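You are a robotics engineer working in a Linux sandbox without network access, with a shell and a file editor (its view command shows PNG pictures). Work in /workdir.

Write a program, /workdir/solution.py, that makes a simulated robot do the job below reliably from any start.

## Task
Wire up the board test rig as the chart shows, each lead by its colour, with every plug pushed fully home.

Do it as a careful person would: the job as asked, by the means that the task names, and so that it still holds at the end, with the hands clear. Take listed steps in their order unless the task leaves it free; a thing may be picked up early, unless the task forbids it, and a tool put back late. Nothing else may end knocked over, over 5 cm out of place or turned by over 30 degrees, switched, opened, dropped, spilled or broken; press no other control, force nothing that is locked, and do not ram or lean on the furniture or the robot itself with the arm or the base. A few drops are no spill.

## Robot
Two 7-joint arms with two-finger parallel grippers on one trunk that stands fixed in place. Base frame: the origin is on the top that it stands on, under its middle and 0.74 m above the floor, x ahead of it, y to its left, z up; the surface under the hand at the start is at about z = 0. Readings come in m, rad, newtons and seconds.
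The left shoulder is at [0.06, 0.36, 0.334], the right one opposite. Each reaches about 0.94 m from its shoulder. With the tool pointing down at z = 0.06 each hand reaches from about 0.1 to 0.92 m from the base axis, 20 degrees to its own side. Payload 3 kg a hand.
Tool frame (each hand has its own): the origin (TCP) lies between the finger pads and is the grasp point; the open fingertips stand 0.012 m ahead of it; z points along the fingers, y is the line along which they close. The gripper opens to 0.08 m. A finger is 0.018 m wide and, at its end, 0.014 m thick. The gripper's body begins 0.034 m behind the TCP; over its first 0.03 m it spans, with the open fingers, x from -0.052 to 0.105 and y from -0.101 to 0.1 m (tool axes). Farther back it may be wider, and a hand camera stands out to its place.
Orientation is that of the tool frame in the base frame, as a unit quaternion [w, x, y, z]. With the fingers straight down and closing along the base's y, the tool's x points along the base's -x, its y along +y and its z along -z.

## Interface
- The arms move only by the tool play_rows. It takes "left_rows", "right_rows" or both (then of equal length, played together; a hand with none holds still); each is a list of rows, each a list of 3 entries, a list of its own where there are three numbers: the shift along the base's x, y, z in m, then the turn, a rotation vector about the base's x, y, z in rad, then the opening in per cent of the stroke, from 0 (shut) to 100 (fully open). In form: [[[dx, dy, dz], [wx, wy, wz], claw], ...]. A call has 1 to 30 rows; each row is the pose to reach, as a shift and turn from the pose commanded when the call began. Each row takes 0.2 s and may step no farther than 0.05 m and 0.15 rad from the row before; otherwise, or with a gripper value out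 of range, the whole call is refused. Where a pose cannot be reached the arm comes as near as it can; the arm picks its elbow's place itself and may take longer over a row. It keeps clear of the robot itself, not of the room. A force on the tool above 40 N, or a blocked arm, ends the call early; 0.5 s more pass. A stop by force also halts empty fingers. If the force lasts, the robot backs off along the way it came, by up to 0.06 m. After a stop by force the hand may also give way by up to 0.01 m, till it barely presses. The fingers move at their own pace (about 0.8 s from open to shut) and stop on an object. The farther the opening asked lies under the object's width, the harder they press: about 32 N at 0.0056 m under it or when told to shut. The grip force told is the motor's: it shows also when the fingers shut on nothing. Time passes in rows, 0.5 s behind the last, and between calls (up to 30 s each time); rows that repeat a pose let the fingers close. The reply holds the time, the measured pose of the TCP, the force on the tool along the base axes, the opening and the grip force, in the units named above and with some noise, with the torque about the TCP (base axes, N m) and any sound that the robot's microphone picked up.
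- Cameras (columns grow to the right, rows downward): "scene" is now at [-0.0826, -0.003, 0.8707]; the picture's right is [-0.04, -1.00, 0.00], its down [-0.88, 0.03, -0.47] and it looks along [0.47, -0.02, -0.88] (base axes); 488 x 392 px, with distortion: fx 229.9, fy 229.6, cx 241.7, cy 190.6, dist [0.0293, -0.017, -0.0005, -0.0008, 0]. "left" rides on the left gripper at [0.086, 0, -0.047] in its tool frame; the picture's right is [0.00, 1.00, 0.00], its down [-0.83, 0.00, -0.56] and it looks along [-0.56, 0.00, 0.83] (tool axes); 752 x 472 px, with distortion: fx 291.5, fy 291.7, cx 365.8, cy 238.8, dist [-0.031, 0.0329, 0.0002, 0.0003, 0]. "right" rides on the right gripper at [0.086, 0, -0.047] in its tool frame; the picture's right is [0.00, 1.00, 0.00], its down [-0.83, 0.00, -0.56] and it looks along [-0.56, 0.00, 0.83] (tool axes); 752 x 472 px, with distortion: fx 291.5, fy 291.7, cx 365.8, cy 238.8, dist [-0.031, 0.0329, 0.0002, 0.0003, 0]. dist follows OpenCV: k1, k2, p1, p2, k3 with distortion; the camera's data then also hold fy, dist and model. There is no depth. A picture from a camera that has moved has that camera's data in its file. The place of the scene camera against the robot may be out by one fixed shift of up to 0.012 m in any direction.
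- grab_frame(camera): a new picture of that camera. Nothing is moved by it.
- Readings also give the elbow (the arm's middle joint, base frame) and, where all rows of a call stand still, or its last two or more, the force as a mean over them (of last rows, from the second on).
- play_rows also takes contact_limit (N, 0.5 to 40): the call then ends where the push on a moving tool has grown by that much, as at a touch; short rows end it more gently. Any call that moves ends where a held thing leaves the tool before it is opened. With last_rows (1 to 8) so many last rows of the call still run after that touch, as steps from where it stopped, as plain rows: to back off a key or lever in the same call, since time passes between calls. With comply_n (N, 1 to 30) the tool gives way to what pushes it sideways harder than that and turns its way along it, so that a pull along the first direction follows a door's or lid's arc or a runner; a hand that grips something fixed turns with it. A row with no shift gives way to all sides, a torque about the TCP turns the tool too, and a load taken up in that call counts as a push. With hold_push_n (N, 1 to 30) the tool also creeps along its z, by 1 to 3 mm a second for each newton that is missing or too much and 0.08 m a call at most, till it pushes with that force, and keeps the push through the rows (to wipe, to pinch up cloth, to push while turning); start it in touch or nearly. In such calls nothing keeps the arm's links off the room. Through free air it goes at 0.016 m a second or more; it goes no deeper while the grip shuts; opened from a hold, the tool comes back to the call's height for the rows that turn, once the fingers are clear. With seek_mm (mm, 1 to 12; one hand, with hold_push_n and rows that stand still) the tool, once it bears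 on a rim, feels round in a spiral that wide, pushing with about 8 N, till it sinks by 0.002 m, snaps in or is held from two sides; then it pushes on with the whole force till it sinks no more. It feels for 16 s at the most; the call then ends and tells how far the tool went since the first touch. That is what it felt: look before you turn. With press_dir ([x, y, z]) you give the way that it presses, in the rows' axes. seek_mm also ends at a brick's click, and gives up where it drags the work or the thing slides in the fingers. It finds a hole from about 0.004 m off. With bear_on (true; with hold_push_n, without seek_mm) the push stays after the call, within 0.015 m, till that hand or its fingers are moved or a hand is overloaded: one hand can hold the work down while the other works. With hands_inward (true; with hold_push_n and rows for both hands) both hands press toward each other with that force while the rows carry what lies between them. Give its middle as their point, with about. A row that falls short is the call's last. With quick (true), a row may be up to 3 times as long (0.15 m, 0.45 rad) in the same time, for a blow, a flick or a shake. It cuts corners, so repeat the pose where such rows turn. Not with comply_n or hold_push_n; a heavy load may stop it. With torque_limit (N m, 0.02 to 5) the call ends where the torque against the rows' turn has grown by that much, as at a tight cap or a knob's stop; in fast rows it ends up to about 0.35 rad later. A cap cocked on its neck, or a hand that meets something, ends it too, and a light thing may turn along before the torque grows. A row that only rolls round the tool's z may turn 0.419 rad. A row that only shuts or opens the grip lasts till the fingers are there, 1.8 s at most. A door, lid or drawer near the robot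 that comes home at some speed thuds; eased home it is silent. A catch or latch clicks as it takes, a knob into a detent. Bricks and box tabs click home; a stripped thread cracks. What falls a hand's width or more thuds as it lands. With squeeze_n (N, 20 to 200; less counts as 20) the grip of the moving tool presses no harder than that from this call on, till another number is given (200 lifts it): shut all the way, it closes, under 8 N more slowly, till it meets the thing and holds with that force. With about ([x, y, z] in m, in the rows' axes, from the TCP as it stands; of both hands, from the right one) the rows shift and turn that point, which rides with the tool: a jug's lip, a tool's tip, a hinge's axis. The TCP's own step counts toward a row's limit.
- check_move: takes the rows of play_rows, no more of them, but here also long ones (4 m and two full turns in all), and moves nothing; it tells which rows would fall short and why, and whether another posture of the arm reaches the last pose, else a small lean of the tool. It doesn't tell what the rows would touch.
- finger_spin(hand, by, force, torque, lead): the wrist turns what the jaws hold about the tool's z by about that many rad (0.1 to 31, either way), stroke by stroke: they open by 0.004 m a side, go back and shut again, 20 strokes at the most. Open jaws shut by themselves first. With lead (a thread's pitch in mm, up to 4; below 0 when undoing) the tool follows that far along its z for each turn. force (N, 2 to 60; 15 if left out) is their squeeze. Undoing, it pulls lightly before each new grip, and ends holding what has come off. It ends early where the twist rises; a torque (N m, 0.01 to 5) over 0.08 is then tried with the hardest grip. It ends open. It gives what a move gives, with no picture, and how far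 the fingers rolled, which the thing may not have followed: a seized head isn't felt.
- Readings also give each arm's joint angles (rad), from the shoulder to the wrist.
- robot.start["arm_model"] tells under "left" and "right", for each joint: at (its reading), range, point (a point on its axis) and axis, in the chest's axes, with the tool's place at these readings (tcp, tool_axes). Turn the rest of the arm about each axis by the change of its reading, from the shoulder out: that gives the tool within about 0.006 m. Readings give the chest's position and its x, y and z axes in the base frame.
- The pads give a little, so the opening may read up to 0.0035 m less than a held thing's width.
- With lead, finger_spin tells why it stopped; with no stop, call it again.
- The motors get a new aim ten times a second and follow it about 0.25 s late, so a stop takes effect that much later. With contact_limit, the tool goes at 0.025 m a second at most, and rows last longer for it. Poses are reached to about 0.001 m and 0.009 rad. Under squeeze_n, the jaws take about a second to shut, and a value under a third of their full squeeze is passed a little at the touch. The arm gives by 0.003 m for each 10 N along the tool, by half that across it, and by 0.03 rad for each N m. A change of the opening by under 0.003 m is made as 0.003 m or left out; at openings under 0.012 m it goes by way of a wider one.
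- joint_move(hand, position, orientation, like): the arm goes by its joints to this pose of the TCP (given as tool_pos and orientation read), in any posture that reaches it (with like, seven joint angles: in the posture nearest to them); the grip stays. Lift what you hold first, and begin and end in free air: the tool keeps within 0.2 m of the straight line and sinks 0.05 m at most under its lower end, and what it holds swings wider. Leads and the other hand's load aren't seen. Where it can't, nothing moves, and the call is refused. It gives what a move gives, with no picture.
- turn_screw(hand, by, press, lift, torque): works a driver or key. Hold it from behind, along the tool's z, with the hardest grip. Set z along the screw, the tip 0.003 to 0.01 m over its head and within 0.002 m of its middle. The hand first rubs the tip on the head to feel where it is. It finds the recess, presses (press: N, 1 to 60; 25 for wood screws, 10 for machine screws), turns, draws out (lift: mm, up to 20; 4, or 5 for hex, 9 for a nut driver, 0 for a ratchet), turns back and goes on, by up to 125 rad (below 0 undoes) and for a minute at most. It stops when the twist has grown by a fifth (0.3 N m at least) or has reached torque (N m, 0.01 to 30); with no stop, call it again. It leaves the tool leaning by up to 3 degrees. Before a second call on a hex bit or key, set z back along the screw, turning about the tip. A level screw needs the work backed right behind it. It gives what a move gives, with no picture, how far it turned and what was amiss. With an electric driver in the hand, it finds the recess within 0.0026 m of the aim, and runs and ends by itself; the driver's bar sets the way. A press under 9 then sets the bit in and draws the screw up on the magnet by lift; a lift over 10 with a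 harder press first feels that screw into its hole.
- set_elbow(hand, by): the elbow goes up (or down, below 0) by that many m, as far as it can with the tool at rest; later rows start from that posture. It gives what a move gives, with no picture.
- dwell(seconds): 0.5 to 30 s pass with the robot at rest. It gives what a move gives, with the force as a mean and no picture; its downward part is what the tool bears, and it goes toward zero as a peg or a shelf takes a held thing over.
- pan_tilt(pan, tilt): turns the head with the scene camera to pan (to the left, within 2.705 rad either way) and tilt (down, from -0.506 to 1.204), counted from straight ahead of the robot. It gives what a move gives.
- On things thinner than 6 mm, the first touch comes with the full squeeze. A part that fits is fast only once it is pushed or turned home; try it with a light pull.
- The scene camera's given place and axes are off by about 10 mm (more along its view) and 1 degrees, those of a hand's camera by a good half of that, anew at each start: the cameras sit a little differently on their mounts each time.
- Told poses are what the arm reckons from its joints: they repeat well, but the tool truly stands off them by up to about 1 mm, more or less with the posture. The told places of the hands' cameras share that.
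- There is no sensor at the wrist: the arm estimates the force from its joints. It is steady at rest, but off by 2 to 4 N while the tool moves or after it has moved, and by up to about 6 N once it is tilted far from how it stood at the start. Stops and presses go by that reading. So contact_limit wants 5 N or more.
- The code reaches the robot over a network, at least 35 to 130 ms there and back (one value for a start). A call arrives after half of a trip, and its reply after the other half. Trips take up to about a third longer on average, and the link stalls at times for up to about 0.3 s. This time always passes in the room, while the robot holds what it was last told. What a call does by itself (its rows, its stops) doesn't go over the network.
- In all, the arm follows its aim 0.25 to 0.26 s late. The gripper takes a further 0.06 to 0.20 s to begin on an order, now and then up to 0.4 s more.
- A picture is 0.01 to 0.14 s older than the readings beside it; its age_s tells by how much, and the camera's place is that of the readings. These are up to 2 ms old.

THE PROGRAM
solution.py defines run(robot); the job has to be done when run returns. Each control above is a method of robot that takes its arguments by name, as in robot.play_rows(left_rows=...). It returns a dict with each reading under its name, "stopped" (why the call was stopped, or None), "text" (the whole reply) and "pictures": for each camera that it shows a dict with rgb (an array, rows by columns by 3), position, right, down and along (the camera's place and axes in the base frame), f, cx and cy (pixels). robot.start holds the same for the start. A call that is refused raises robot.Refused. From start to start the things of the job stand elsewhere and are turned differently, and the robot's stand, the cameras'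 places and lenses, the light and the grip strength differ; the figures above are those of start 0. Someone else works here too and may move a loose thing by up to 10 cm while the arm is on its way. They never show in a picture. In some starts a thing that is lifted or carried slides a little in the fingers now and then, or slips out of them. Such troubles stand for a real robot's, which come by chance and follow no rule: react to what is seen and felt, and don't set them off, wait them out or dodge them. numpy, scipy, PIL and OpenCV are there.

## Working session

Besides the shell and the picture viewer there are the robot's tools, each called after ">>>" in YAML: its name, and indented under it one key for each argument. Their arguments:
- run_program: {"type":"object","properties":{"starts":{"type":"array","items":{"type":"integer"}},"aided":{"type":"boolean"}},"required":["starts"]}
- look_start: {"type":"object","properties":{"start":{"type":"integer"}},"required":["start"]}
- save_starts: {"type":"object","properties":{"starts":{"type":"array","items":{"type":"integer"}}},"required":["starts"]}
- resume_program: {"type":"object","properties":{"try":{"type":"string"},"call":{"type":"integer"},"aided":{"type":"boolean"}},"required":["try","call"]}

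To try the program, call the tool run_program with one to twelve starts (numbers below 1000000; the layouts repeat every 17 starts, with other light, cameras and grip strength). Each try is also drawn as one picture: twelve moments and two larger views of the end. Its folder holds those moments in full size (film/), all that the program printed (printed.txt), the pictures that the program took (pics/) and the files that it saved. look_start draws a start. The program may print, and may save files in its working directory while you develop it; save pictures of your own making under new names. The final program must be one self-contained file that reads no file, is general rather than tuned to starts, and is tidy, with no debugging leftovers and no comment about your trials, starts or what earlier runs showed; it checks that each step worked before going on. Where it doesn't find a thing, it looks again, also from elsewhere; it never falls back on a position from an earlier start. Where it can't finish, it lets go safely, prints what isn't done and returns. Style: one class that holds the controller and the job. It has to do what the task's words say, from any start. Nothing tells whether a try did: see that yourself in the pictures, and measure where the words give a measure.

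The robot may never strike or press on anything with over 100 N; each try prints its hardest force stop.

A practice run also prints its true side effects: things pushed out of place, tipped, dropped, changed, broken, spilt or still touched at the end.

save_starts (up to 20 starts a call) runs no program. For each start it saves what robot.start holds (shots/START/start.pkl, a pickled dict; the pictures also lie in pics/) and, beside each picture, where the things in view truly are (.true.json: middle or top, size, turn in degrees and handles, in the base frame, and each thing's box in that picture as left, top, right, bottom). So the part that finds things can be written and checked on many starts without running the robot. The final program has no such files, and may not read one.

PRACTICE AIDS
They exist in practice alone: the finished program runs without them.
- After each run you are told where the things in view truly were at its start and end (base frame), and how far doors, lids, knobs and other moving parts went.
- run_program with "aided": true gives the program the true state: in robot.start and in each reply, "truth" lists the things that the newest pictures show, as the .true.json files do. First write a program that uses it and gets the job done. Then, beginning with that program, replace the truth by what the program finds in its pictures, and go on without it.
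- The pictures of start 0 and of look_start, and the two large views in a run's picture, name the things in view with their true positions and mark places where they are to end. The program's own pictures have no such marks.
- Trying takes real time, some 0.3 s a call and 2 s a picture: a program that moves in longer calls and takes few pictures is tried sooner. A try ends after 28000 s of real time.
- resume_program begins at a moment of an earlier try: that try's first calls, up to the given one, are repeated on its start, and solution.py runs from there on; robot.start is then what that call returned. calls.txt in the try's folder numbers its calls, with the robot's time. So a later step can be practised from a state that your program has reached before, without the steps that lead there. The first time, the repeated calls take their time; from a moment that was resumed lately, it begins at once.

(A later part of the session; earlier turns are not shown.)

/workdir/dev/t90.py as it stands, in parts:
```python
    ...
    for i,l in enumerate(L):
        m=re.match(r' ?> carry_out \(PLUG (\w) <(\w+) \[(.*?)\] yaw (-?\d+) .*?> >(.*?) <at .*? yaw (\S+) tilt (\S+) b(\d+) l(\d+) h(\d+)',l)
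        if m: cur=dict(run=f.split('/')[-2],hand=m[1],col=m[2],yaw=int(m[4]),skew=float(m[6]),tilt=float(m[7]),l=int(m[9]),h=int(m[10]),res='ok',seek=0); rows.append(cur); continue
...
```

>>> run_program:
  starts: [86,88,91,92,93,94,96,97,98,99,100,101]
  aided: true

```text
start 86: the program ran to its end; ended at 1177 s after 606 calls; force stops 0; side effects: none; picture: runs/035_start86/film.png
truly, at the start (base frame, m): black rig lead middle [0.225, 0.242, 0.003]; black test plug middle [0.332, 0.295, 0.006], turned -74.0 degrees; black test plug middle [0.344, 0.255, 0.006], turned -74.0 degrees; red rig lead middle [0.21, 0.069, 0.003]; red test plug middle [0.326, 0.1, 0.006], turned -85.0 degrees; red test plug middle [0.33, 0.058, 0.006], turned -85.0 degrees; green rig lead middle [0.316, 0.014, 0.003]; green test plug middle [0.421, 0.07, 0.006], turned -72.0 degrees; green test plug middle [0.434, 0.03, 0.006], turned -72.0 degrees; yellow rig lead middle [0.317, -0.115, 0.005]; yellow test plug middle [0.41, -0.041, 0.006], turned -65.0 degrees; yellow test plug middle [0.432, -0.076, 0.006], turned -61.0 degrees; white rig lead middle [0.319, -0.128, 0.003]; white test plug middle [0.439, -0.127, 0.005], turned -105.0 degrees; white test plug middle [0.425, -0.169, 0.005], turned -91.0 degrees; blue rig lead middle [0.234, -0.248, 0.003]
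truly, at the end (base frame, m): black rig lead middle [0.384, 0.128, 0.027]; black test plug middle [0.458, 0.239, 0.04], turned -89.0 degrees; red rig lead middle [0.354, 0.245, 0.021]; red test plug middle [0.458, 0.183, 0.04], turned -90.0 degrees; red test plug middle [0.458, 0.311, 0.04], turned -90.0 degrees; green rig lead middle [0.363, -0.115, 0.026]; yellow rig lead middle [0.41, 0.044, 0.029]; yellow test plug middle [0.458, 0.111, 0.04], turned -152.0 degrees; white rig lead middle [0.353, -0.167, 0.03]; white test plug middle [0.455, -0.091, 0.04], turned -86.0 degrees; white test plug middle [0.455, -0.256, 0.04], turned -93.0 degrees; blue rig lead middle [0.351, -0.091, 0.031]
plugged 12 t 1177.4 calls 606

start 88: the program ran to its end; ended at 1249 s after 626 calls; force stops 0; side effects: none; picture: runs/035_start88/film.png
truly, at the start (base frame, m): black rig lead middle [0.291, 0.241, 0.003]; red rig lead middle [0.233, 0.141, 0.003]; green rig lead middle [0.263, 0.017, 0.003]; green test plug middle [0.36, 0.084, 0.006], turned -69.0 degrees; green test plug middle [0.382, 0.047, 0.007], turned -62.0 degrees; yellow rig lead middle [0.321, -0.014, 0.003]; yellow test plug middle [0.438, -0.043, 0.006], turned -113.0 degrees; yellow test plug middle [0.42, -0.081, 0.006], turned -111.0 degrees; white rig lead middle [0.232, -0.077, 0.002]; white test plug middle [0.344, -0.108, 0.005], turned -111.0 degrees; white test plug middle [0.328, -0.146, 0.005], turned -118.0 degrees; blue rig lead middle [0.328, -0.327, 0.003]; blue test plug middle [0.434, -0.27, 0.006], turned -72.0 degrees; blue test plug middle [0.447, -0.31, 0.006], turned -72.0 degrees
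truly, at the end (base frame, m): black rig lead middle [0.384, 0.127, 0.031]; black test plug middle [0.458, 0.239, 0.04], turned -89.0 degrees; red rig lead middle [0.354, 0.246, 0.021]; red test plug middle [0.457, 0.183, 0.04], turned -90.0 degrees; red test plug middle [0.458, 0.311, 0.04], turned -90.0 degrees; green rig lead middle [0.356, -0.119, 0.022]; green test plug middle [0.458, -0.054, 0.04], turned -90.0 degrees; yellow rig lead middle [0.348, 0.062, 0.026]; yellow test plug middle [0.457, 0.111, 0.04], turned 90.0 degrees; white rig lead middle [0.348, -0.172, 0.02]; white test plug middle [0.455, -0.09, 0.04], turned -89.0 degrees; white test plug middle [0.455, -0.256, 0.04], turned -92.0 degrees; blue rig lead middle [0.356, -0.078, 0.027]; blue test plug middle [0.457, -0.149, 0.04], turned -90.0 degrees
plugged 12 t 1248.5 calls 626

start 91: the program ran to its end; ended at 1858 s after 894 calls; force stops 1, the hardest at 40 N; side effects: none; picture: runs/035_start91/film.png
truly, at the start (base frame, m): black rig lead middle [0.25, 0.238, 0.003]; black test plug middle [0.346, 0.309, 0.006], turned -62.0 degrees; black test plug middle [0.364, 0.272, 0.006], turned -68.0 degrees; red rig lead middle [0.24, 0.177, 0.004]; red test plug middle [0.36, 0.179, 0.006], turned -98.0 degrees; red test plug middle [0.354, 0.138, 0.006], turned -99.0 degrees; green rig lead middle [0.26, 0.057, 0.003]; green test plug middle [0.372, 0.097, 0.006], turned -80.0 degrees; green test plug middle [0.379, 0.055, 0.006], turned -80.0 degrees; yellow rig lead middle [0.281, -0.091, 0.004]; yellow test plug middle [0.393, -0.044, 0.006], turned -81.0 degrees; yellow test plug middle [0.401, -0.085, 0.006], turned -77.0 degrees; white rig lead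 middle [0.27, -0.099, 0.004]; white test plug middle [0.379, -0.144, 0.005], turned -126.0 degrees; white test plug middle [0.355, -0.179, 0.005], turned -119.0 degrees; blue rig lead middle [0.312, -0.27, 0.003]
truly, at the end (base frame, m): black rig lead middle [0.381, 0.129, 0.028]; black test plug middle [0.458, 0.239, 0.04], turned -90.0 degrees; black test plug middle [0.458, 0.018, 0.04], turned 30.0 degrees; red rig lead middle [0.354, 0.246, 0.021]; red test plug middle [0.457, 0.183, 0.04], turned -90.0 degrees; red test plug middle [0.458, 0.311, 0.04], turned -90.0 degrees; green rig lead middle [0.357, -0.118, 0.018]; green test plug middle [0.458, -0.185, 0.04], turned -90.0 degrees; green test plug middle [0.458, -0.054, 0.04], turned -90.0 degrees; yellow rig lead middle [0.417, 0.141, 0.027]; yellow test plug middle [0.458, 0.111, 0.04], turned 90.0 degrees; yellow test plug middle [0.456, 0.054, 0.04], turned 98.0 degrees; white rig lead middle [0.364, -0.174, 0.023]; white test plug middle [0.455, -0.09, 0.04], turned 90.0 degrees; white test plug middle [0.455, -0.257, 0.04], turned 90.0 degrees; blue rig lead middle [0.359, -0.078, 0.024]
plugged 12 t 1857.9 calls 894

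start 92: the program ran to its end; ended at 3278 s after 1597 calls; force stops 0; side effects: none; picture: runs/035_start92/film.png
truly, at the start (base frame, m): black rig lead middle [0.26, 0.248, 0.003]; black test plug middle [0.362, 0.311, 0.006], turned -68.0 degrees; black test plug middle [0.377, 0.272, 0.006], turned -68.0 degrees; red rig lead middle [0.325, 0.109, 0.003]; red test plug middle [0.429, 0.163, 0.006], turned -74.0 degrees; red test plug middle [0.445, 0.129, 0.006], turned -76.0 degrees; green rig lead middle [0.236, 0.075, 0.003]; green test plug middle [0.353, 0.052, 0.006], turned -112.0 degrees; green test plug middle [0.34, 0.013, 0.006], turned -110.0 degrees; yellow rig lead middle [0.281, -0.106, 0.003]; yellow test plug middle [0.38, -0.037, 0.006], turned -63.0 degrees; yellow test plug middle [0.396, -0.076, 0.006], turned -70.0 degrees; white rig lead middle [0.25, -0.171, 0.003]; white test plug middle [0.355, -0.141, 0.005], turned -85.0 degrees; white test plug middle [0.374, -0.175, 0.005], turned -85.0 degrees; blue rig lead middle [0.294, -0.288, 0.003]
truly, at the end (base frame, m): black rig lead middle [0.385, 0.128, 0.028]; black test plug middle [0.458, 0.239, 0.04], turned -89.0 degrees; red rig lead middle [0.346, 0.259, 0.025]; red test plug middle [0.458, 0.183, 0.04], turned 65.0 degrees; red test plug middle [0.458, 0.311, 0.04], turned 90.0 degrees; green rig lead middle [0.385, -0.139, 0.031]; yellow rig lead middle [0.346, 0.087, 0.019]; yellow test plug middle [0.457, 0.111, 0.04], turned -90.0 degrees; white rig lead middle [0.348, -0.175, 0.018]; white test plug middle [0.455, -0.092, 0.039], turned -86.0 degrees; white test plug middle [0.455, -0.257, 0.039], turned -90.0 degrees; blue rig lead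 middle [0.367, -0.08, 0.026]
plugged 12 t 3277.5 calls 1597

start 93: the program ran to its end; ended at 1080 s after 546 calls; force stops 0; side effects: none; picture: runs/035_start93/film.png
truly, at the start (base frame, m): black rig lead middle [0.278, 0.129, 0.003]; black test plug middle [0.387, 0.179, 0.006], turned -75.0 degrees; black test plug middle [0.398, 0.138, 0.006], turned -75.0 degrees; red rig lead middle [0.224, -0.027, 0.003]; red test plug middle [0.312, 0.055, 0.006], turned -57.0 degrees; red test plug middle [0.335, 0.019, 0.006], turned -57.0 degrees; green rig lead middle [0.303, -0.063, 0.003]; green test plug middle [0.418, -0.028, 0.006], turned -83.0 degrees; green test plug middle [0.423, -0.07, 0.006], turned -83.0 degrees; yellow rig lead middle [0.237, -0.124, 0.003]; yellow test plug middle [0.352, -0.09, 0.006], turned -84.0 degrees; yellow test plug middle [0.357, -0.132, 0.006], turned -84.0 degrees; white rig lead middle [0.274, -0.265, 0.002]; white test plug middle [0.391, -0.273, 0.005], turned -104.0 degrees; white test plug middle [0.381, -0.314, 0.005], turned -104.0 degrees; blue rig lead middle [0.35, -0.423, 0.003]
truly, at the end (base frame, m): black rig lead middle [0.383, 0.028, 0.029]; black test plug middle [0.457, 0.139, 0.04], turned -89.0 degrees; black test plug middle [0.456, -0.082, 0.04], turned -147.0 degrees; red rig lead middle [0.353, 0.145, 0.021]; red test plug middle [0.457, 0.083, 0.04], turned -90.0 degrees; red test plug middle [0.457, 0.211, 0.04], turned -90.0 degrees; green rig lead middle [0.365, -0.21, 0.026]; green test plug middle [0.458, -0.154, 0.04], turned -90.0 degrees; green test plug middle [0.458, -0.285, 0.04], turned 79.0 degrees; yellow rig lead middle [0.346, -0.019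, 0.02]; yellow test plug middle [0.458, -0.046, 0.04], turned -90.0 degrees; yellow test plug middle [0.457, 0.011, 0.04], turned -90.0 degrees; white rig lead middle [0.349, -0.267, 0.018]; white test plug middle [0.455, -0.19, 0.04], turned -90.0 degrees; white test plug middle [0.455, -0.356, 0.04], turned -92.0 degrees; blue rig lead middle [0.357, -0.182, 0.033]
plugged 12 t 1079.5 calls 546

start 94: the program ran to its end; ended at 1607 s after 798 calls; force stops 0; side effects: none; picture: runs/035_start94/film.png
truly, at the start (base frame, m): black rig lead middle [0.303, 0.312, 0.005]; black test plug middle [0.404, 0.378, 0.006], turned -72.0 degrees; black test plug middle [0.421, 0.334, 0.006], turned -65.0 degrees; red rig lead middle [0.326, 0.29, 0.003]; red test plug middle [0.444, 0.262, 0.006], turned -113.0 degrees; red test plug middle [0.426, 0.224, 0.006], turned -111.0 degrees; green rig lead middle [0.24, 0.143, 0.003]; green test plug middle [0.352, 0.186, 0.006], turned -79.0 degrees; yellow rig lead middle [0.243, 0.013, 0.004]; yellow test plug middle [0.34, 0.086, 0.006], turned -61.0 degrees; yellow test plug middle [0.346, 0.064, 0.006], turned -55.0 degrees; white rig lead middle [0.261, -0.019, 0.003]; white test plug middle [0.38, -0.008, 0.005], turned -95.0 degrees; white test plug middle [0.371, -0.049, 0.005], turned -91.0 degrees; blue rig lead middle [0.309, -0.126, 0.003]; blue test plug middle [0.428, -0.141, 0.006], turned -107.0 degrees
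truly, at the end (base frame, m): black rig lead middle [0.388, 0.23, 0.028]; black test plug middle [0.458, 0.339, 0.04], turned 90.0 degrees; red rig lead middle [0.376, 0.311, 0.021]; red test plug middle [0.458, 0.283, 0.04], turned -90.0 degrees; red test plug middle [0.458, 0.411, 0.04], turned -89.0 degrees; green rig lead middle [0.356, -0.02, 0.021]; yellow rig lead middle [0.348, 0.183, 0.014]; yellow test plug middle [0.458, 0.211, 0.04], turned -91.0 degrees; white rig lead middle [0.348, -0.073, 0.02]; white test plug middle [0.455, 0.01, 0.04], turned -90.0 degrees; white test plug middle [0.455, -0.156, 0.04], turned -92.0 degrees; blue rig lead middle [0.354, 0.016, 0.023]
plugged 12 t 1606.7 calls 798

start 96: the program ran to its end; ended at 1137 s after 582 calls; force stops 0; side effects: none; picture: runs/035_start96/film.png
truly, at the start (base frame, m): black rig lead middle [0.255, 0.273, 0.003]; black test plug middle [0.367, 0.316, 0.006], turned -79.0 degrees; black test plug middle [0.375, 0.274, 0.006], turned -79.0 degrees; red rig lead middle [0.267, 0.149, 0.003]; red test plug middle [0.377, 0.199, 0.006], turned -75.0 degrees; red test plug middle [0.387, 0.159, 0.006], turned -75.0 degrees; green rig lead middle [0.287, 0.015, 0.003]; green test plug middle [0.393, 0.071, 0.006], turned -72.0 degrees; green test plug middle [0.406, 0.031, 0.006], turned -72.0 degrees; yellow rig lead middle [0.312, -0.099, 0.005]; yellow test plug middle [0.411, -0.031, 0.006], turned -68.0 degrees; yellow test plug middle [0.428, -0.069, 0.006], turned -68.0 degrees; white rig lead middle [0.312, -0.145, 0.003]; white test plug middle [0.427, -0.176, 0.005], turned -113.0 degrees; white test plug middle [0.405, -0.212, 0.005], turned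 -111.0 degrees; blue rig lead middle [0.254, -0.263, 0.003]
truly, at the end (base frame, m): black rig lead middle [0.382, 0.128, 0.033]; black test plug middle [0.457, 0.239, 0.04], turned -89.0 degrees; black test plug middle [0.458, 0.018, 0.04], turned 52.0 degrees; red rig lead middle [0.354, 0.246, 0.021]; red test plug middle [0.458, 0.183, 0.04], turned -90.0 degrees; red test plug middle [0.458, 0.311, 0.04], turned -90.0 degrees; green rig lead middle [0.356, -0.12, 0.022]; green test plug middle [0.458, -0.185, 0.04], turned -90.0 degrees; green test plug middle [0.458, -0.054, 0.04], turned -90.0 degrees; yellow rig lead middle [0.345, 0.104, 0.027]; yellow test plug middle [0.457, 0.054, 0.04], turned -90.0 degrees; yellow test plug middle [0.456, 0.111, 0.04], turned 84.0 degrees; white rig lead middle [0.35, -0.169, 0.025]; white test plug middle [0.455, -0.09, 0.04], turned -90.0 degrees; white test plug middle [0.455, -0.256, 0.04], turned -94.0 degrees; blue rig lead middle [0.353, -0.086, 0.024]
plugged 12 t 1136.7 calls 582

start 97: the program ran to its end; ended at 1248 s after 616 calls; force stops 0; side effects: none; picture: runs/035_start97/film.png
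truly, at the start (base frame, m): black rig lead middle [0.3, 0.433, 0.003]; black test plug middle [0.409, 0.381, 0.006], turned -125.0 degrees; black test plug middle [0.384, 0.347, 0.006], turned -125.0 degrees; red rig lead middle [0.317, 0.249, 0.003]; red test plug middle [0.433, 0.282, 0.006], turned -84.0 degrees; red test plug middle [0.437, 0.24, 0.006], turned -84.0 degrees; green rig lead middle [0.282, 0.104, 0.004]; green test plug middle [0.391, 0.156, 0.006], turned -76.0 degrees; green test plug middle [0.401, 0.115, 0.006], turned -76.0 degrees; yellow rig lead middle [0.308, 0.087, 0.004]; yellow test plug middle [0.421, 0.045, 0.006], turned -120.0 degrees; yellow test plug middle [0.399, 0.009, 0.006], turned -118.0 degrees; white rig lead middle [0.274, -0.064, 0.003]; white test plug middle [0.389, -0.031, 0.005], turned -90.0 degrees; white test plug middle [0.388, -0.081, 0.005], turned -81.0 degrees; blue rig lead middle [0.301, -0.082, 0.004]
truly, at the end (base frame, m): black rig lead middle [0.386, 0.228, 0.027]; black test plug middle [0.458, 0.339, 0.04], turned -89.0 degrees; black test plug middle [0.458, 0.118, 0.04], turned 87.0 degrees; red rig lead middle [0.354, 0.345, 0.021]; red test plug middle [0.458, 0.283, 0.04], turned -90.0 degrees; red test plug middle [0.457, 0.411, 0.04], turned -90.0 degrees; green rig lead middle [0.357, -0.03, 0.021]; green test plug middle [0.456, -0.085, 0.04], turned -90.0 degrees; green test plug middle [0.457, 0.046, 0.04], turned -90.0 degrees; yellow rig lead middle [0.345, 0.179, 0.022]; yellow test plug middle [0.458, 0.154, 0.04], turned -90.0 degrees; yellow test plug middle [0.457, 0.211, 0.04], turned -90.0 degrees; white rig lead middle [0.349, -0.07, 0.019]; white test plug middle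 [0.455, 0.01, 0.04], turned -90.0 degrees; white test plug middle [0.455, -0.157, 0.04], turned -92.0 degrees; blue rig lead middle [0.345, 0.018, 0.019]
plugged 12 t 1247.7 calls 616

start 98: the program ran to its end; ended at 1211 s after 624 calls; force stops 0; side effects: none; picture: runs/035_start98/film.png
truly, at the start (base frame, m): black rig lead middle [0.257, 0.333, 0.003]; black test plug middle [0.375, 0.312, 0.006], turned -110.0 degrees; red rig lead middle [0.247, 0.13, 0.003]; green rig lead middle [0.304, 0.063, 0.003]; green test plug middle [0.423, 0.073, 0.006], turned -95.0 degrees; green test plug middle [0.419, 0.031, 0.006], turned -95.0 degrees; yellow rig lead middle [0.249, -0.004, 0.003]; white rig lead middle [0.326, -0.114, 0.002]; white test plug middle [0.441, -0.134, 0.005], turned -110.0 degrees; white test plug middle [0.427, -0.173, 0.005], turned -110.0 degrees; blue rig lead middle [0.254, -0.33, 0.003]; blue test plug middle [0.34, -0.247, 0.006], turned -56.0 degrees; blue test plug middle [0.364, -0.282, 0.006], turned -56.0 degrees
truly, at the end (base frame, m): black rig lead middle [0.385, 0.126, 0.028]; black test plug middle [0.458, 0.239, 0.04], turned -89.0 degrees; red rig lead middle [0.353, 0.245, 0.021]; red test plug middle [0.457, 0.183, 0.04], turned -90.0 degrees; red test plug middle [0.457, 0.311, 0.04], turned -90.0 degrees; green rig lead middle [0.359, -0.117, 0.018]; yellow rig lead middle [0.344, 0.067, 0.019]; yellow test plug middle [0.458, 0.111, 0.04], turned -89.0 degrees; yellow test plug middle [0.457, 0.054, 0.04], turned -90.0 degrees; white rig lead middle [0.349, -0.162, 0.019]; white test plug middle [0.455, -0.091, 0.04], turned -88.0 degrees; white test plug middle [0.454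, -0.256, 0.04], turned -94.0 degrees; blue rig lead middle [0.36, -0.091, 0.026]
plugged 12 t 1211.3 calls 624

start 99: the program ran to its end; ended at 1807 s after 930 calls; force stops 2, the hardest at 43 N; side effects: none; picture: runs/035_start99/film.png
truly, at the start (base frame, m): black rig lead middle [0.176, 0.088, 0.003]; black test plug middle [0.262, 0.172, 0.006], turned -57.0 degrees; black test plug middle [0.286, 0.137, 0.006], turned -56.0 degrees; red rig lead middle [0.265, 0.017, 0.004]; red test plug middle [0.37, 0.074, 0.006], turned -75.0 degrees; red test plug middle [0.385, 0.035, 0.006], turned -70.0 degrees; green rig lead middle [0.199, 0.016, 0.005]; green test plug middle [0.311, -0.027, 0.006], turned -121.0 degrees; green test plug middle [0.289, -0.062, 0.006], turned -126.0 degrees; yellow rig lead middle [0.248, -0.074, 0.003]; yellow test plug middle [0.362, -0.112, 0.006], turned -118.0 degrees; white rig lead middle [0.216, -0.19, 0.002]; white test plug middle [0.333, -0.203, 0.005], turned -106.0 degrees; white test plug middle [0.321, -0.243, 0.005], turned -106.0 degrees; blue rig lead middle [0.248, -0.311, 0.003]; blue test plug middle [0.368, -0.315, 0.006], turned -102.0 degrees
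truly, at the end (base frame, m): black rig lead middle [0.33, 0.029, 0.023]; black test plug middle [0.407, 0.139, 0.04], turned -90.0 degrees; red rig lead middle [0.297, 0.158, 0.024]; red test plug middle [0.407, 0.083, 0.04], turned -90.0 degrees; red test plug middle [0.407, 0.211, 0.04], turned 90.0 degrees; green rig lead middle [0.308, -0.248, 0.023]; yellow rig lead middle [0.324, 0.026, 0.031]; yellow test plug middle [0.408, 0.011, 0.04], turned 90.0 degrees; yellow test plug middle [0.408, -0.046, 0.04], turned -90.0 degrees; white rig lead middle [0.297, -0.273, 0.02]; white test plug middle [0.404, -0.191, 0.04], turned -89.0 degrees; white test plug middle [0.405, -0.356, 0.04], turned -93.0 degrees; blue rig lead middle [0.31, -0.173, 0.028]
plugged 12 t 1806.8 calls 930

start 100: the program ran to its end; ended at 1439 s after 728 calls; force stops 0; side effects: none; picture: runs/035_start100/film.png
truly, at the start (base frame, m): black rig lead middle [0.288, 0.26, 0.003]; black test plug middle [0.408, 0.268, 0.006], turned -96.0 degrees; black test plug middle [0.403, 0.226, 0.006], turned -96.0 degrees; red rig lead middle [0.188, 0.113, 0.003]; red test plug middle [0.309, 0.143, 0.006], turned -87.0 degrees; red test plug middle [0.304, 0.094, 0.006], turned -85.0 degrees; green rig lead middle [0.316, 0.106, 0.003]; green test plug middle [0.424, 0.158, 0.006], turned -74.0 degrees; green test plug middle [0.435, 0.118, 0.006], turned -75.0 degrees; yellow rig lead middle [0.255, -0.071, 0.003]; yellow test plug middle [0.364, -0.021, 0.006], turned -76.0 degrees; yellow test plug middle [0.375, -0.061, 0.006], turned -76.0 degrees; white rig lead middle [0.327, -0.109, 0.003]; white test plug middle [0.441, -0.142, 0.005], turned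 -116.0 degrees; white test plug middle [0.421, -0.179, 0.005], turned -116.0 degrees; blue rig lead middle [0.266, -0.331, 0.003]
truly, at the end (base frame, m): black rig lead middle [0.385, 0.127, 0.029]; black test plug middle [0.458, 0.239, 0.04], turned -89.0 degrees; black test plug middle [0.458, 0.018, 0.04], turned 154.0 degrees; red rig lead middle [0.345, 0.244, 0.018]; red test plug middle [0.458, 0.311, 0.04], turned -90.0 degrees; red test plug middle [0.458, 0.183, 0.04], turned -90.0 degrees; green rig lead middle [0.361, -0.125, 0.025]; green test plug middle [0.457, -0.185, 0.04], turned -90.0 degrees; yellow rig lead middle [0.392, 0.031, 0.018]; yellow test plug middle [0.457, 0.111, 0.04], turned 90.0 degrees; white rig lead middle [0.349, -0.163, 0.018]; white test plug middle [0.455, -0.09, 0.04], turned -90.0 degrees; white test plug middle [0.455, -0.256, 0.039], turned -94.0 degrees; blue rig lead middle [0.358, -0.083, 0.028]
plugged 12 t 1438.6 calls 728

start 101: the program ran to its end; ended at 1769 s after 850 calls; force stops 0; side effects: none; picture: runs/035_start101/film.png
truly, at the start (base frame, m): black rig lead middle [0.24, 0.087, 0.003]; black test plug middle [0.322, 0.173, 0.006], turned -54.0 degrees; black test plug middle [0.347, 0.14, 0.006], turned -54.0 degrees; red rig lead middle [0.268, -0.001, 0.003]; red test plug middle [0.361, 0.076, 0.006], turned -61.0 degrees; red test plug middle [0.382, 0.039, 0.006], turned -61.0 degrees; green rig lead middle [0.257, -0.081, 0.003]; green test plug middle [0.354, -0.011, 0.006], turned -64.0 degrees; green test plug middle [0.372, -0.049, 0.006], turned -64.0 degrees; yellow rig lead middle [0.321, -0.162, 0.003]; yellow test plug middle [0.431, -0.114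, 0.006], turned -76.0 degrees; yellow test plug middle [0.441, -0.155, 0.006], turned -76.0 degrees; white rig lead middle [0.263, -0.238, 0.002]; white test plug middle [0.38, -0.247, 0.005], turned -104.0 degrees; white test plug middle [0.369, -0.287, 0.005], turned -104.0 degrees; blue rig lead middle [0.321, -0.333, 0.003]
truly, at the end (base frame, m): black rig lead middle [0.385, 0.028, 0.027]; black test plug middle [0.458, 0.139, 0.04], turned -89.0 degrees; black test plug middle [0.457, -0.082, 0.04], turned -180.0 degrees; red rig lead middle [0.354, 0.145, 0.021]; red test plug middle [0.458, 0.083, 0.04], turned -90.0 degrees; red test plug middle [0.457, 0.211, 0.04], turned -90.0 degrees; green rig lead middle [0.363, -0.227, 0.025]; green test plug middle [0.458, -0.154, 0.04], turned -89.0 degrees; green test plug middle [0.457, -0.285, 0.04], turned -90.0 degrees; yellow rig lead middle [0.357, 0.015, 0.025]; yellow test plug middle [0.457, -0.046, 0.04], turned -75.0 degrees; yellow test plug middle [0.457, 0.011, 0.04], turned -90.0 degrees; white rig lead middle [0.349, -0.276, 0.018]; white test plug middle [0.455, -0.19, 0.04], turned -90.0 degrees; white test plug middle [0.455, -0.357, 0.04], turned -92.0 degrees; blue rig lead middle [0.364, -0.181, 0.026]
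plugged 12 t 1768.7 calls 850
```

```bash
cd /workdir; for s in 86 88 91 93 94 96 97 98 99 100 101; do echo "== $s"; grep "^PRINT" runs/035_start$s/notes.txt | cut -c7-100 | sort | uniq -c; done; echo; awk '{ if (match($0,/^   #[0-9]+/)) n=substr($0,5,RLENGTH-4)+0; if ($0 ~ /^PRINT|^> carry_out|next_action|^> start_over| pop/) print n, $0}' runs/035_start92/notes.txt | sed 's/  */ /g; s/> carry_out//; s/land None //' | cut -c1-150
```

```text
== 86
== 88
== 91
      1 Trouble with the white lead: its plug cannot be brought home
== 93
== 94
      1 Trouble: something lies under the hand
== 96
      1 Trouble: something lies under the hand
== 97
== 98
== 99
      1 The plug is put down on the spot: the lead is caught or has left the fingers
      1 Trouble: stopped (right hand): the force on the tool passed its limit at 40 N (the readings ar
      1 Trouble: stopped (right hand): the force on the tool passed its limit at 43 N (the readings ar
      2 Trouble: the arm fell short of its goal
      1 Trouble: the plug does not snap home
      2 Trouble: the plug is not between the fingers
== 100
      1 Trouble: the plug does not snap home
      1 Trouble: the way is out of the arm's reach
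== 101
      1 Trouble with the yellow lead: its plug cannot be brought home
      2 Trouble: something lies under the hand

50 = next_action (blue, -0.320, False)
56  (FETCH r <blue [ 410.4 -307. 6.1] yaw 1 c1.99> >-362 <at [-14. 0.] yaw -0.0 tilt 0.00 b0 l0 h0> cost -3.4)
72  (FETCH r <blue [ 409.3 -265.5 7. ] yaw 6 c1.92> >-312 <at [-14. 0.] yaw -0.0 tilt 0.00 b0 l0 h0> cost -3.6)
90 = next_action (white, None, False)
97  (PLUG l <white [ 354.9 -140.8 6.1] yaw 5 c1.87> >jig USB <at [-21. 0.] yaw 0.0 tilt 0.25 b0 l0 h0> cost -1.9)
133  (PLUG r <white [ 375.4 -176. 5.4] yaw 6 c1.84> >flash unit USB <at [-21. 0.] yaw -0.1 tilt 0.25 b0 l0 h0> cost -0.0)
161 = next_action (black, 0.410, False)
169  (FETCH l <black [360.4 310.1 4.8] yaw 22 c1.88> >417 <at [-14. -0.] yaw -0.0 tilt 0.00 b0 l0 h0> cost -1.7)
185  (FETCH l <black [380.8 278.8 6. ] yaw -22 c1.85> >367 <at [-14. 0.] yaw 0.3 tilt 0.00 b0 l17 h1> cost -2.1)
203 = next_action (red, 0.240, True)
209  (FETCH l <red [428.1 162.9 7. ] yaw 16 c1.92> >183 <at [-24. 0.] yaw 0.0 tilt 0.20 b0 l0 h0> land [381. 233. 0.] cost -0.8)
256 = next_action (red, None, False)
264  (PLUG r <red [380.6 184.9 8.5] yaw 34 c1.94> >current meter A <at [-21. 0.] yaw 0.0 tilt 0.28 b0 l0 h0> cost -1.9)
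300  (PLUG l <red [377. 250.8 8.1] yaw 9 c1.58> >supply + <at [-21. 0.] yaw 0.0 tilt 0.48 b0 l0 h0> cost -0.2)
331 = next_action (yellow, 0.130, True)
337  (FETCH l <yellow [394.2 -58.7 5.6] yaw 21 c1.91> >24 <at [-24. -0.] yaw -0.0 tilt 0.00 b0 l0 h0> land [391. 74. 0.] cost 1.0)
386 = next_action (green, None, False)
389  (PLUG l <green [339.8 15.1 6.9] yaw -21 c1.96> >jig GND <at [-21. 0.] yaw 0.0 tilt 0.25 b4 l80 h0> cost -0.8)
440 PRINT Trouble: the plug does not snap home
443 PRINT The plug is put down on the spot: the lead is caught or has left the fingers
478 PRINT Trouble: the plug does not snap home
481 PRINT The plug is put down on the spot: the lead is caught or has left the fingers
486  (FETCH l <green [378.2 108.8 7.3] yaw 46 c1.92> >144 <at [-73.9 -1.7] yaw 0.1 tilt 0.00 b0 l0 h0> cost -0.7)
512  (PLUG r <green [371. 146. 6.5] yaw 26 c1.91> >voltage meter COM <at [-21. 0.] yaw 0.0 tilt 0.28 b0 l0 h0> cost -1.2)
542  (FETCH r <green [462.4 -48.8 7.2] yaw -5 c1.43> >-49 <at [-43.4 -3.3] yaw 0.0 tilt 0.40 b0 l0 h0> cost -0.4)
548 PRINT Trouble: the cable is not between the fingers
565  (FETCH r <green [469.2 -55.2 7. ] yaw 1 c1.19> >-41 <at [-73.7 -0.1] yaw 0.2 tilt 0.20 b0 l0 h0> cost 0.3)
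571 PRINT Trouble: the cable is not between the fingers
577 PRINT Trouble with the green lead: a plug lies where no hand can take it
577 > start_over (green)
589 #589 play_ r t1235 [-4. 0. -0.] -> [ 436.7 -184.8 49.8] F [-2. 0.3 -1.5] g11.2 q pop 
598 PRINT Trouble: the lead is caught or has left the fingers
615 = next_action (yellow, 0.070, True)
619  (FETCH r <yellow [354.5 35.9 6. ] yaw 74 c1.86> >78 <at [-14. 0.] yaw -0.0 tilt 0.00 b0 l0 h0> land [379.2 27.6 0. ] cost -2.6)
681 = next_action (yellow, None, False)
684  (PLUG r <yellow [380. 88.6 7.3] yaw -26 c1.91> >current meter COM <at [-21. 0.] yaw 0.0 tilt 0.28 b0 l0 h0> cost -3.0)
710  (PLUG r <yellow [369. 28. 7.] yaw 43 c1.92> >jig BAT+ <at [-21. 0.] yaw 0.0 tilt 0.25 b0 l0 h0> cost -2.8)
742 = next_action (green, None, False)
748  (PLUG l <green [ 376.1 -186. 7.2] yaw 17 c1.92> >voltage meter COM <at [-21. 0.] yaw 0.0 tilt 0.28 b0 l0 h0> cost -1.6)
782  (FETCH l <green [462.6 -58. 7.6] yaw 3 c1.60> >-51 <at [-154.9 -42.6] yaw -0.5 tilt 0.00 b0 l0 h2> cost 0.9)
790 PRINT Trouble: the lead is caught or has left the fingers
791 PRINT The plug is put down on the spot: the lead is caught or has left the fingers
801  (FETCH l <green [462.1 -54.3 7.3] yaw -5 c1.55> >-47 <at [-63.4 -5.1] yaw 0.2 tilt 0.20 b0 l0 h0> cost -1.3)
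807 PRINT Trouble: the cable is not between the fingers
814  (FETCH l <green [471.1 -55. 7.3] yaw -0 c1.17> >-48 <at [-63.9 0.6] yaw 0.1 tilt 0.40 b0 l0 h0> cost -0.3)
820 PRINT Trouble: the cable is not between the fingers
827  (FETCH l <green [470. -54.3 7.1] yaw -1 c1.20> >-47 <at [-53.5 3.2] yaw -0.0 tilt 0.40 b0 l0 h0> cost -0.2)
833 PRINT Trouble: the cable is not between the fingers
847  (FETCH l <green [469.7 -52.5 6.7] yaw -6 c1.16> >-52 <at [-62.9 -1.4] yaw 0.1 tilt 0.40 b0 l0 h40> cost 3.8)
855 PRINT Trouble: something lies under the hand
868  (PLUG l <green [ 305.1 -111.2 6.5] yaw 56 c1.22> >jig GND <at [-21. 0.] yaw 0.0 tilt 0.25 b0 l10 h37> cost -0.4)
877 PRINT Trouble: the plug is not between the fingers
894  (FETCH l <green [469.1 -50.5 6.3] yaw 2 c1.13> >-50 <at [-62.6 7.6] yaw 0.1 tilt 0.40 b0 l0 h27> cost 4.5)
902 PRINT Trouble: something lies under the hand
915  (PLUG l <green [ 300.6 -110.4 5.6] yaw -135 c1.07> >jig GND <at [-21. 0.] yaw 0.0 tilt 0.25 b0 l2 h28> cost -0.7)
924 PRINT Trouble: the plug is not between the fingers
931 PRINT Trouble with the green lead: its plug cannot be brought home
938 = next_action (black, None, False)
941  (PLUG l <black [380.1 414.9 5.2] yaw 20 c1.94> >supply - <at [-21. 0.] yaw 0.0 tilt 0.48 b0 l0 h0> cost 1.9)
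969  (PLUG l <black [397. 357.6 4.6] yaw 35 c1.88> >jig BAT- <at [-21. 0.] yaw 0.0 tilt 0.50 b0 l0 h0> cost -0.4)
999 = next_action (blue, None, False)
1006  (PLUG r <blue [ 382.4 -362.5 6.2] yaw -17 c1.93> >voltage meter V <at [-21. 0.] yaw 0.0 tilt 0.43 b0 l0 h0> cost 0.4)
1036  (PLUG r <blue [ 399.1 -301.9 6.5] yaw -48 c1.95> >jig RAIL <at [-21. 0.] yaw 0.4 tilt 0.50 b0 l0 h0> cost -0.3)
1097 PRINT Trouble with the green lead: a plug lies where no hand can take it
1097 > start_over (green)
1109 #1109 play_ l t2249 [-4. -0. -0.] -> [ 438.1 -185.2 48.4] F [ 0. 3.2 -0.1] g11.2 q pop 
1120 PRINT Trouble: the lead is caught or has left the fingers
1131 = next_action (green, None, False)
1133  (PLUG l <green [ 379. -192.4 8.1] yaw 9 c1.62> >voltage meter COM <at [-21. 0.] yaw 0.0 tilt 0.28 b0 l0 h0> cost -1.9)
1164  (FETCH l <green [468.9 -56.8 6.3] yaw -1 c1.14> >-22 <at [-105.8 26.4] yaw -0.2 tilt 0.00 b0 l0 h0> cost 1.2)
1169 PRINT Trouble: the cable is not between the fingers
1175  (FETCH l <green [468.4 -52. 6.3] yaw -0 c1.13> >-10 <at [-115.4 28.7] yaw -0.2 tilt 0.00 b0 l0 h0> cost 1.5)
1180 PRINT Trouble: the cable is not between the fingers
1186  (FETCH l <green [468.8 -52.8 6.3] yaw -1 c1.13> >-11 <at [-126.2 27.3] yaw -0.1 tilt 0.00 b0 l0 h0> cost 1.7)
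1191 PRINT Trouble: the cable is not between the fingers
1197  (FETCH l <green [468.6 -53. 6.3] yaw -1 c1.14> >-11 <at [-137. 26.1] yaw -0.1 tilt 0.00 b0 l0 h0> cost 1.9)
1202 PRINT Trouble: the cable is not between the fingers
1208  (FETCH l <green [467.9 -52.7 6.3] yaw -0 c1.14> >-11 <at [-147. 26.6] yaw -0.0 tilt 0.00 b0 l0 h0> cost 2.1)
1213 PRINT Trouble: the cable is not between the fingers
1219  (FETCH l <green [467. -53.1 6.2] yaw 0 c1.13> >-11 <at [-118.2 21.3] yaw -0.1 tilt 0.00 b0 l0 h0> cost 1.5)
1224 PRINT Trouble: the cable is not between the fingers
1238  (FETCH l <green [467.4 -48.9 6.3] yaw -2 c1.17> >-14 <at [-114.4 35.8] yaw -0.3 tilt 0.00 b0 l0 h0> cost 1.4)
1245 PRINT Trouble: the cable is not between the fingers
1258  (FETCH l <green [466.6 -53.3 6.5] yaw -8 c1.20> >-11 <at [-106.8 21.6] yaw -0.3 tilt 0.20 b0 l0 h0> cost 1.5)
1264 PRINT Trouble: the cable is not between the fingers
1275 PRINT Trouble with the green lead: its plug cannot be brought home
1307  (FETCH r <green [464.3 -56.8 7.1] yaw 5 c1.17> >-14 <at [-111.8 42.7] yaw -0.4 tilt 0.00 b0 l0 h0> cost 1.5)
1312 PRINT Trouble: the cable is not between the fingers
1322  (FETCH r <green [464.9 -51.7 6.2] yaw -1 c1.19> >-16 <at [-103.7 30.9] yaw -0.5 tilt 0.20 b0 l0 h0> cost 1.5)
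1329 PRINT Trouble: the cable is not between the fingers
1339  (FETCH r <green [465.1 -52.7 6.5] yaw -2 c1.17> >-17 <at [-126.1 30.2] yaw -0.2 tilt 0.00 b0 l0 h0> cost 1.6)
1344 PRINT Trouble: the cable is not between the fingers
1354  (FETCH r <green [463.5 -53.1 7. ] yaw -2 c1.19> >-11 <at [-107.6 23.5] yaw -0.3 tilt 0.00 b0 l0 h0> cost 1.2)
1359 PRINT Trouble: the cable is not between the fingers
1372  (FETCH r <green [463.4 -51.9 6.9] yaw -8 c1.19> >-17 <at [-139.3 18.9] yaw -0.1 tilt 0.00 b0 l0 h0> cost 1.8)
1377 PRINT Trouble: the cable is not between the fingers
1383  (FETCH r <green [463. -53.5 6.4] yaw -0 c1.19> >-11 <at [-145.9 39. ] yaw -0.2 tilt 0.00 b0 l0 h0> cost 2.1)
1388 PRINT Trouble: the cable is not between the fingers
1418  (PLUG l <green [316. -53.6 7.7] yaw -142 c1.87> >jig GND <at [-21. 0.] yaw 0.0 tilt 0.25 b0 l125 h161> cost 2.2)
1429 PRINT Trouble: the plug is not between the fingers
1433  (PLUG l <green [324.7 -85.3 6.7] yaw -128 c1.90> >jig GND <at [-21. 0.] yaw 0.0 tilt 0.25 b0 l231 h291> cost 2.0)
1441 PRINT Trouble: something lies under the hand
1442 PRINT Trouble with the green lead: its plug cannot be brought home
1442 > start_over (green)
1454 #1454 play_ l t3024 [-4. -0. -0.] -> [ 437.2 -185.8 49.2] F [-0.6 1.6 -0.6] g11.6 q pop 
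1489 = next_action (green, None, False)
1491  (PLUG l <green [ 389.2 -208.6 6.9] yaw -8 c1.52> >jig GND <at [-21. 0.] yaw 0.0 tilt 0.25 b4 l121 h1> cost -0.0)
1531  (PLUG r <green [ 340.2 -170.1 6.5] yaw 174 c1.88> >voltage meter COM <at [-21. 0.] yaw -0.6 tilt 0.28 b0 l0 h0> cost 0.0)
```

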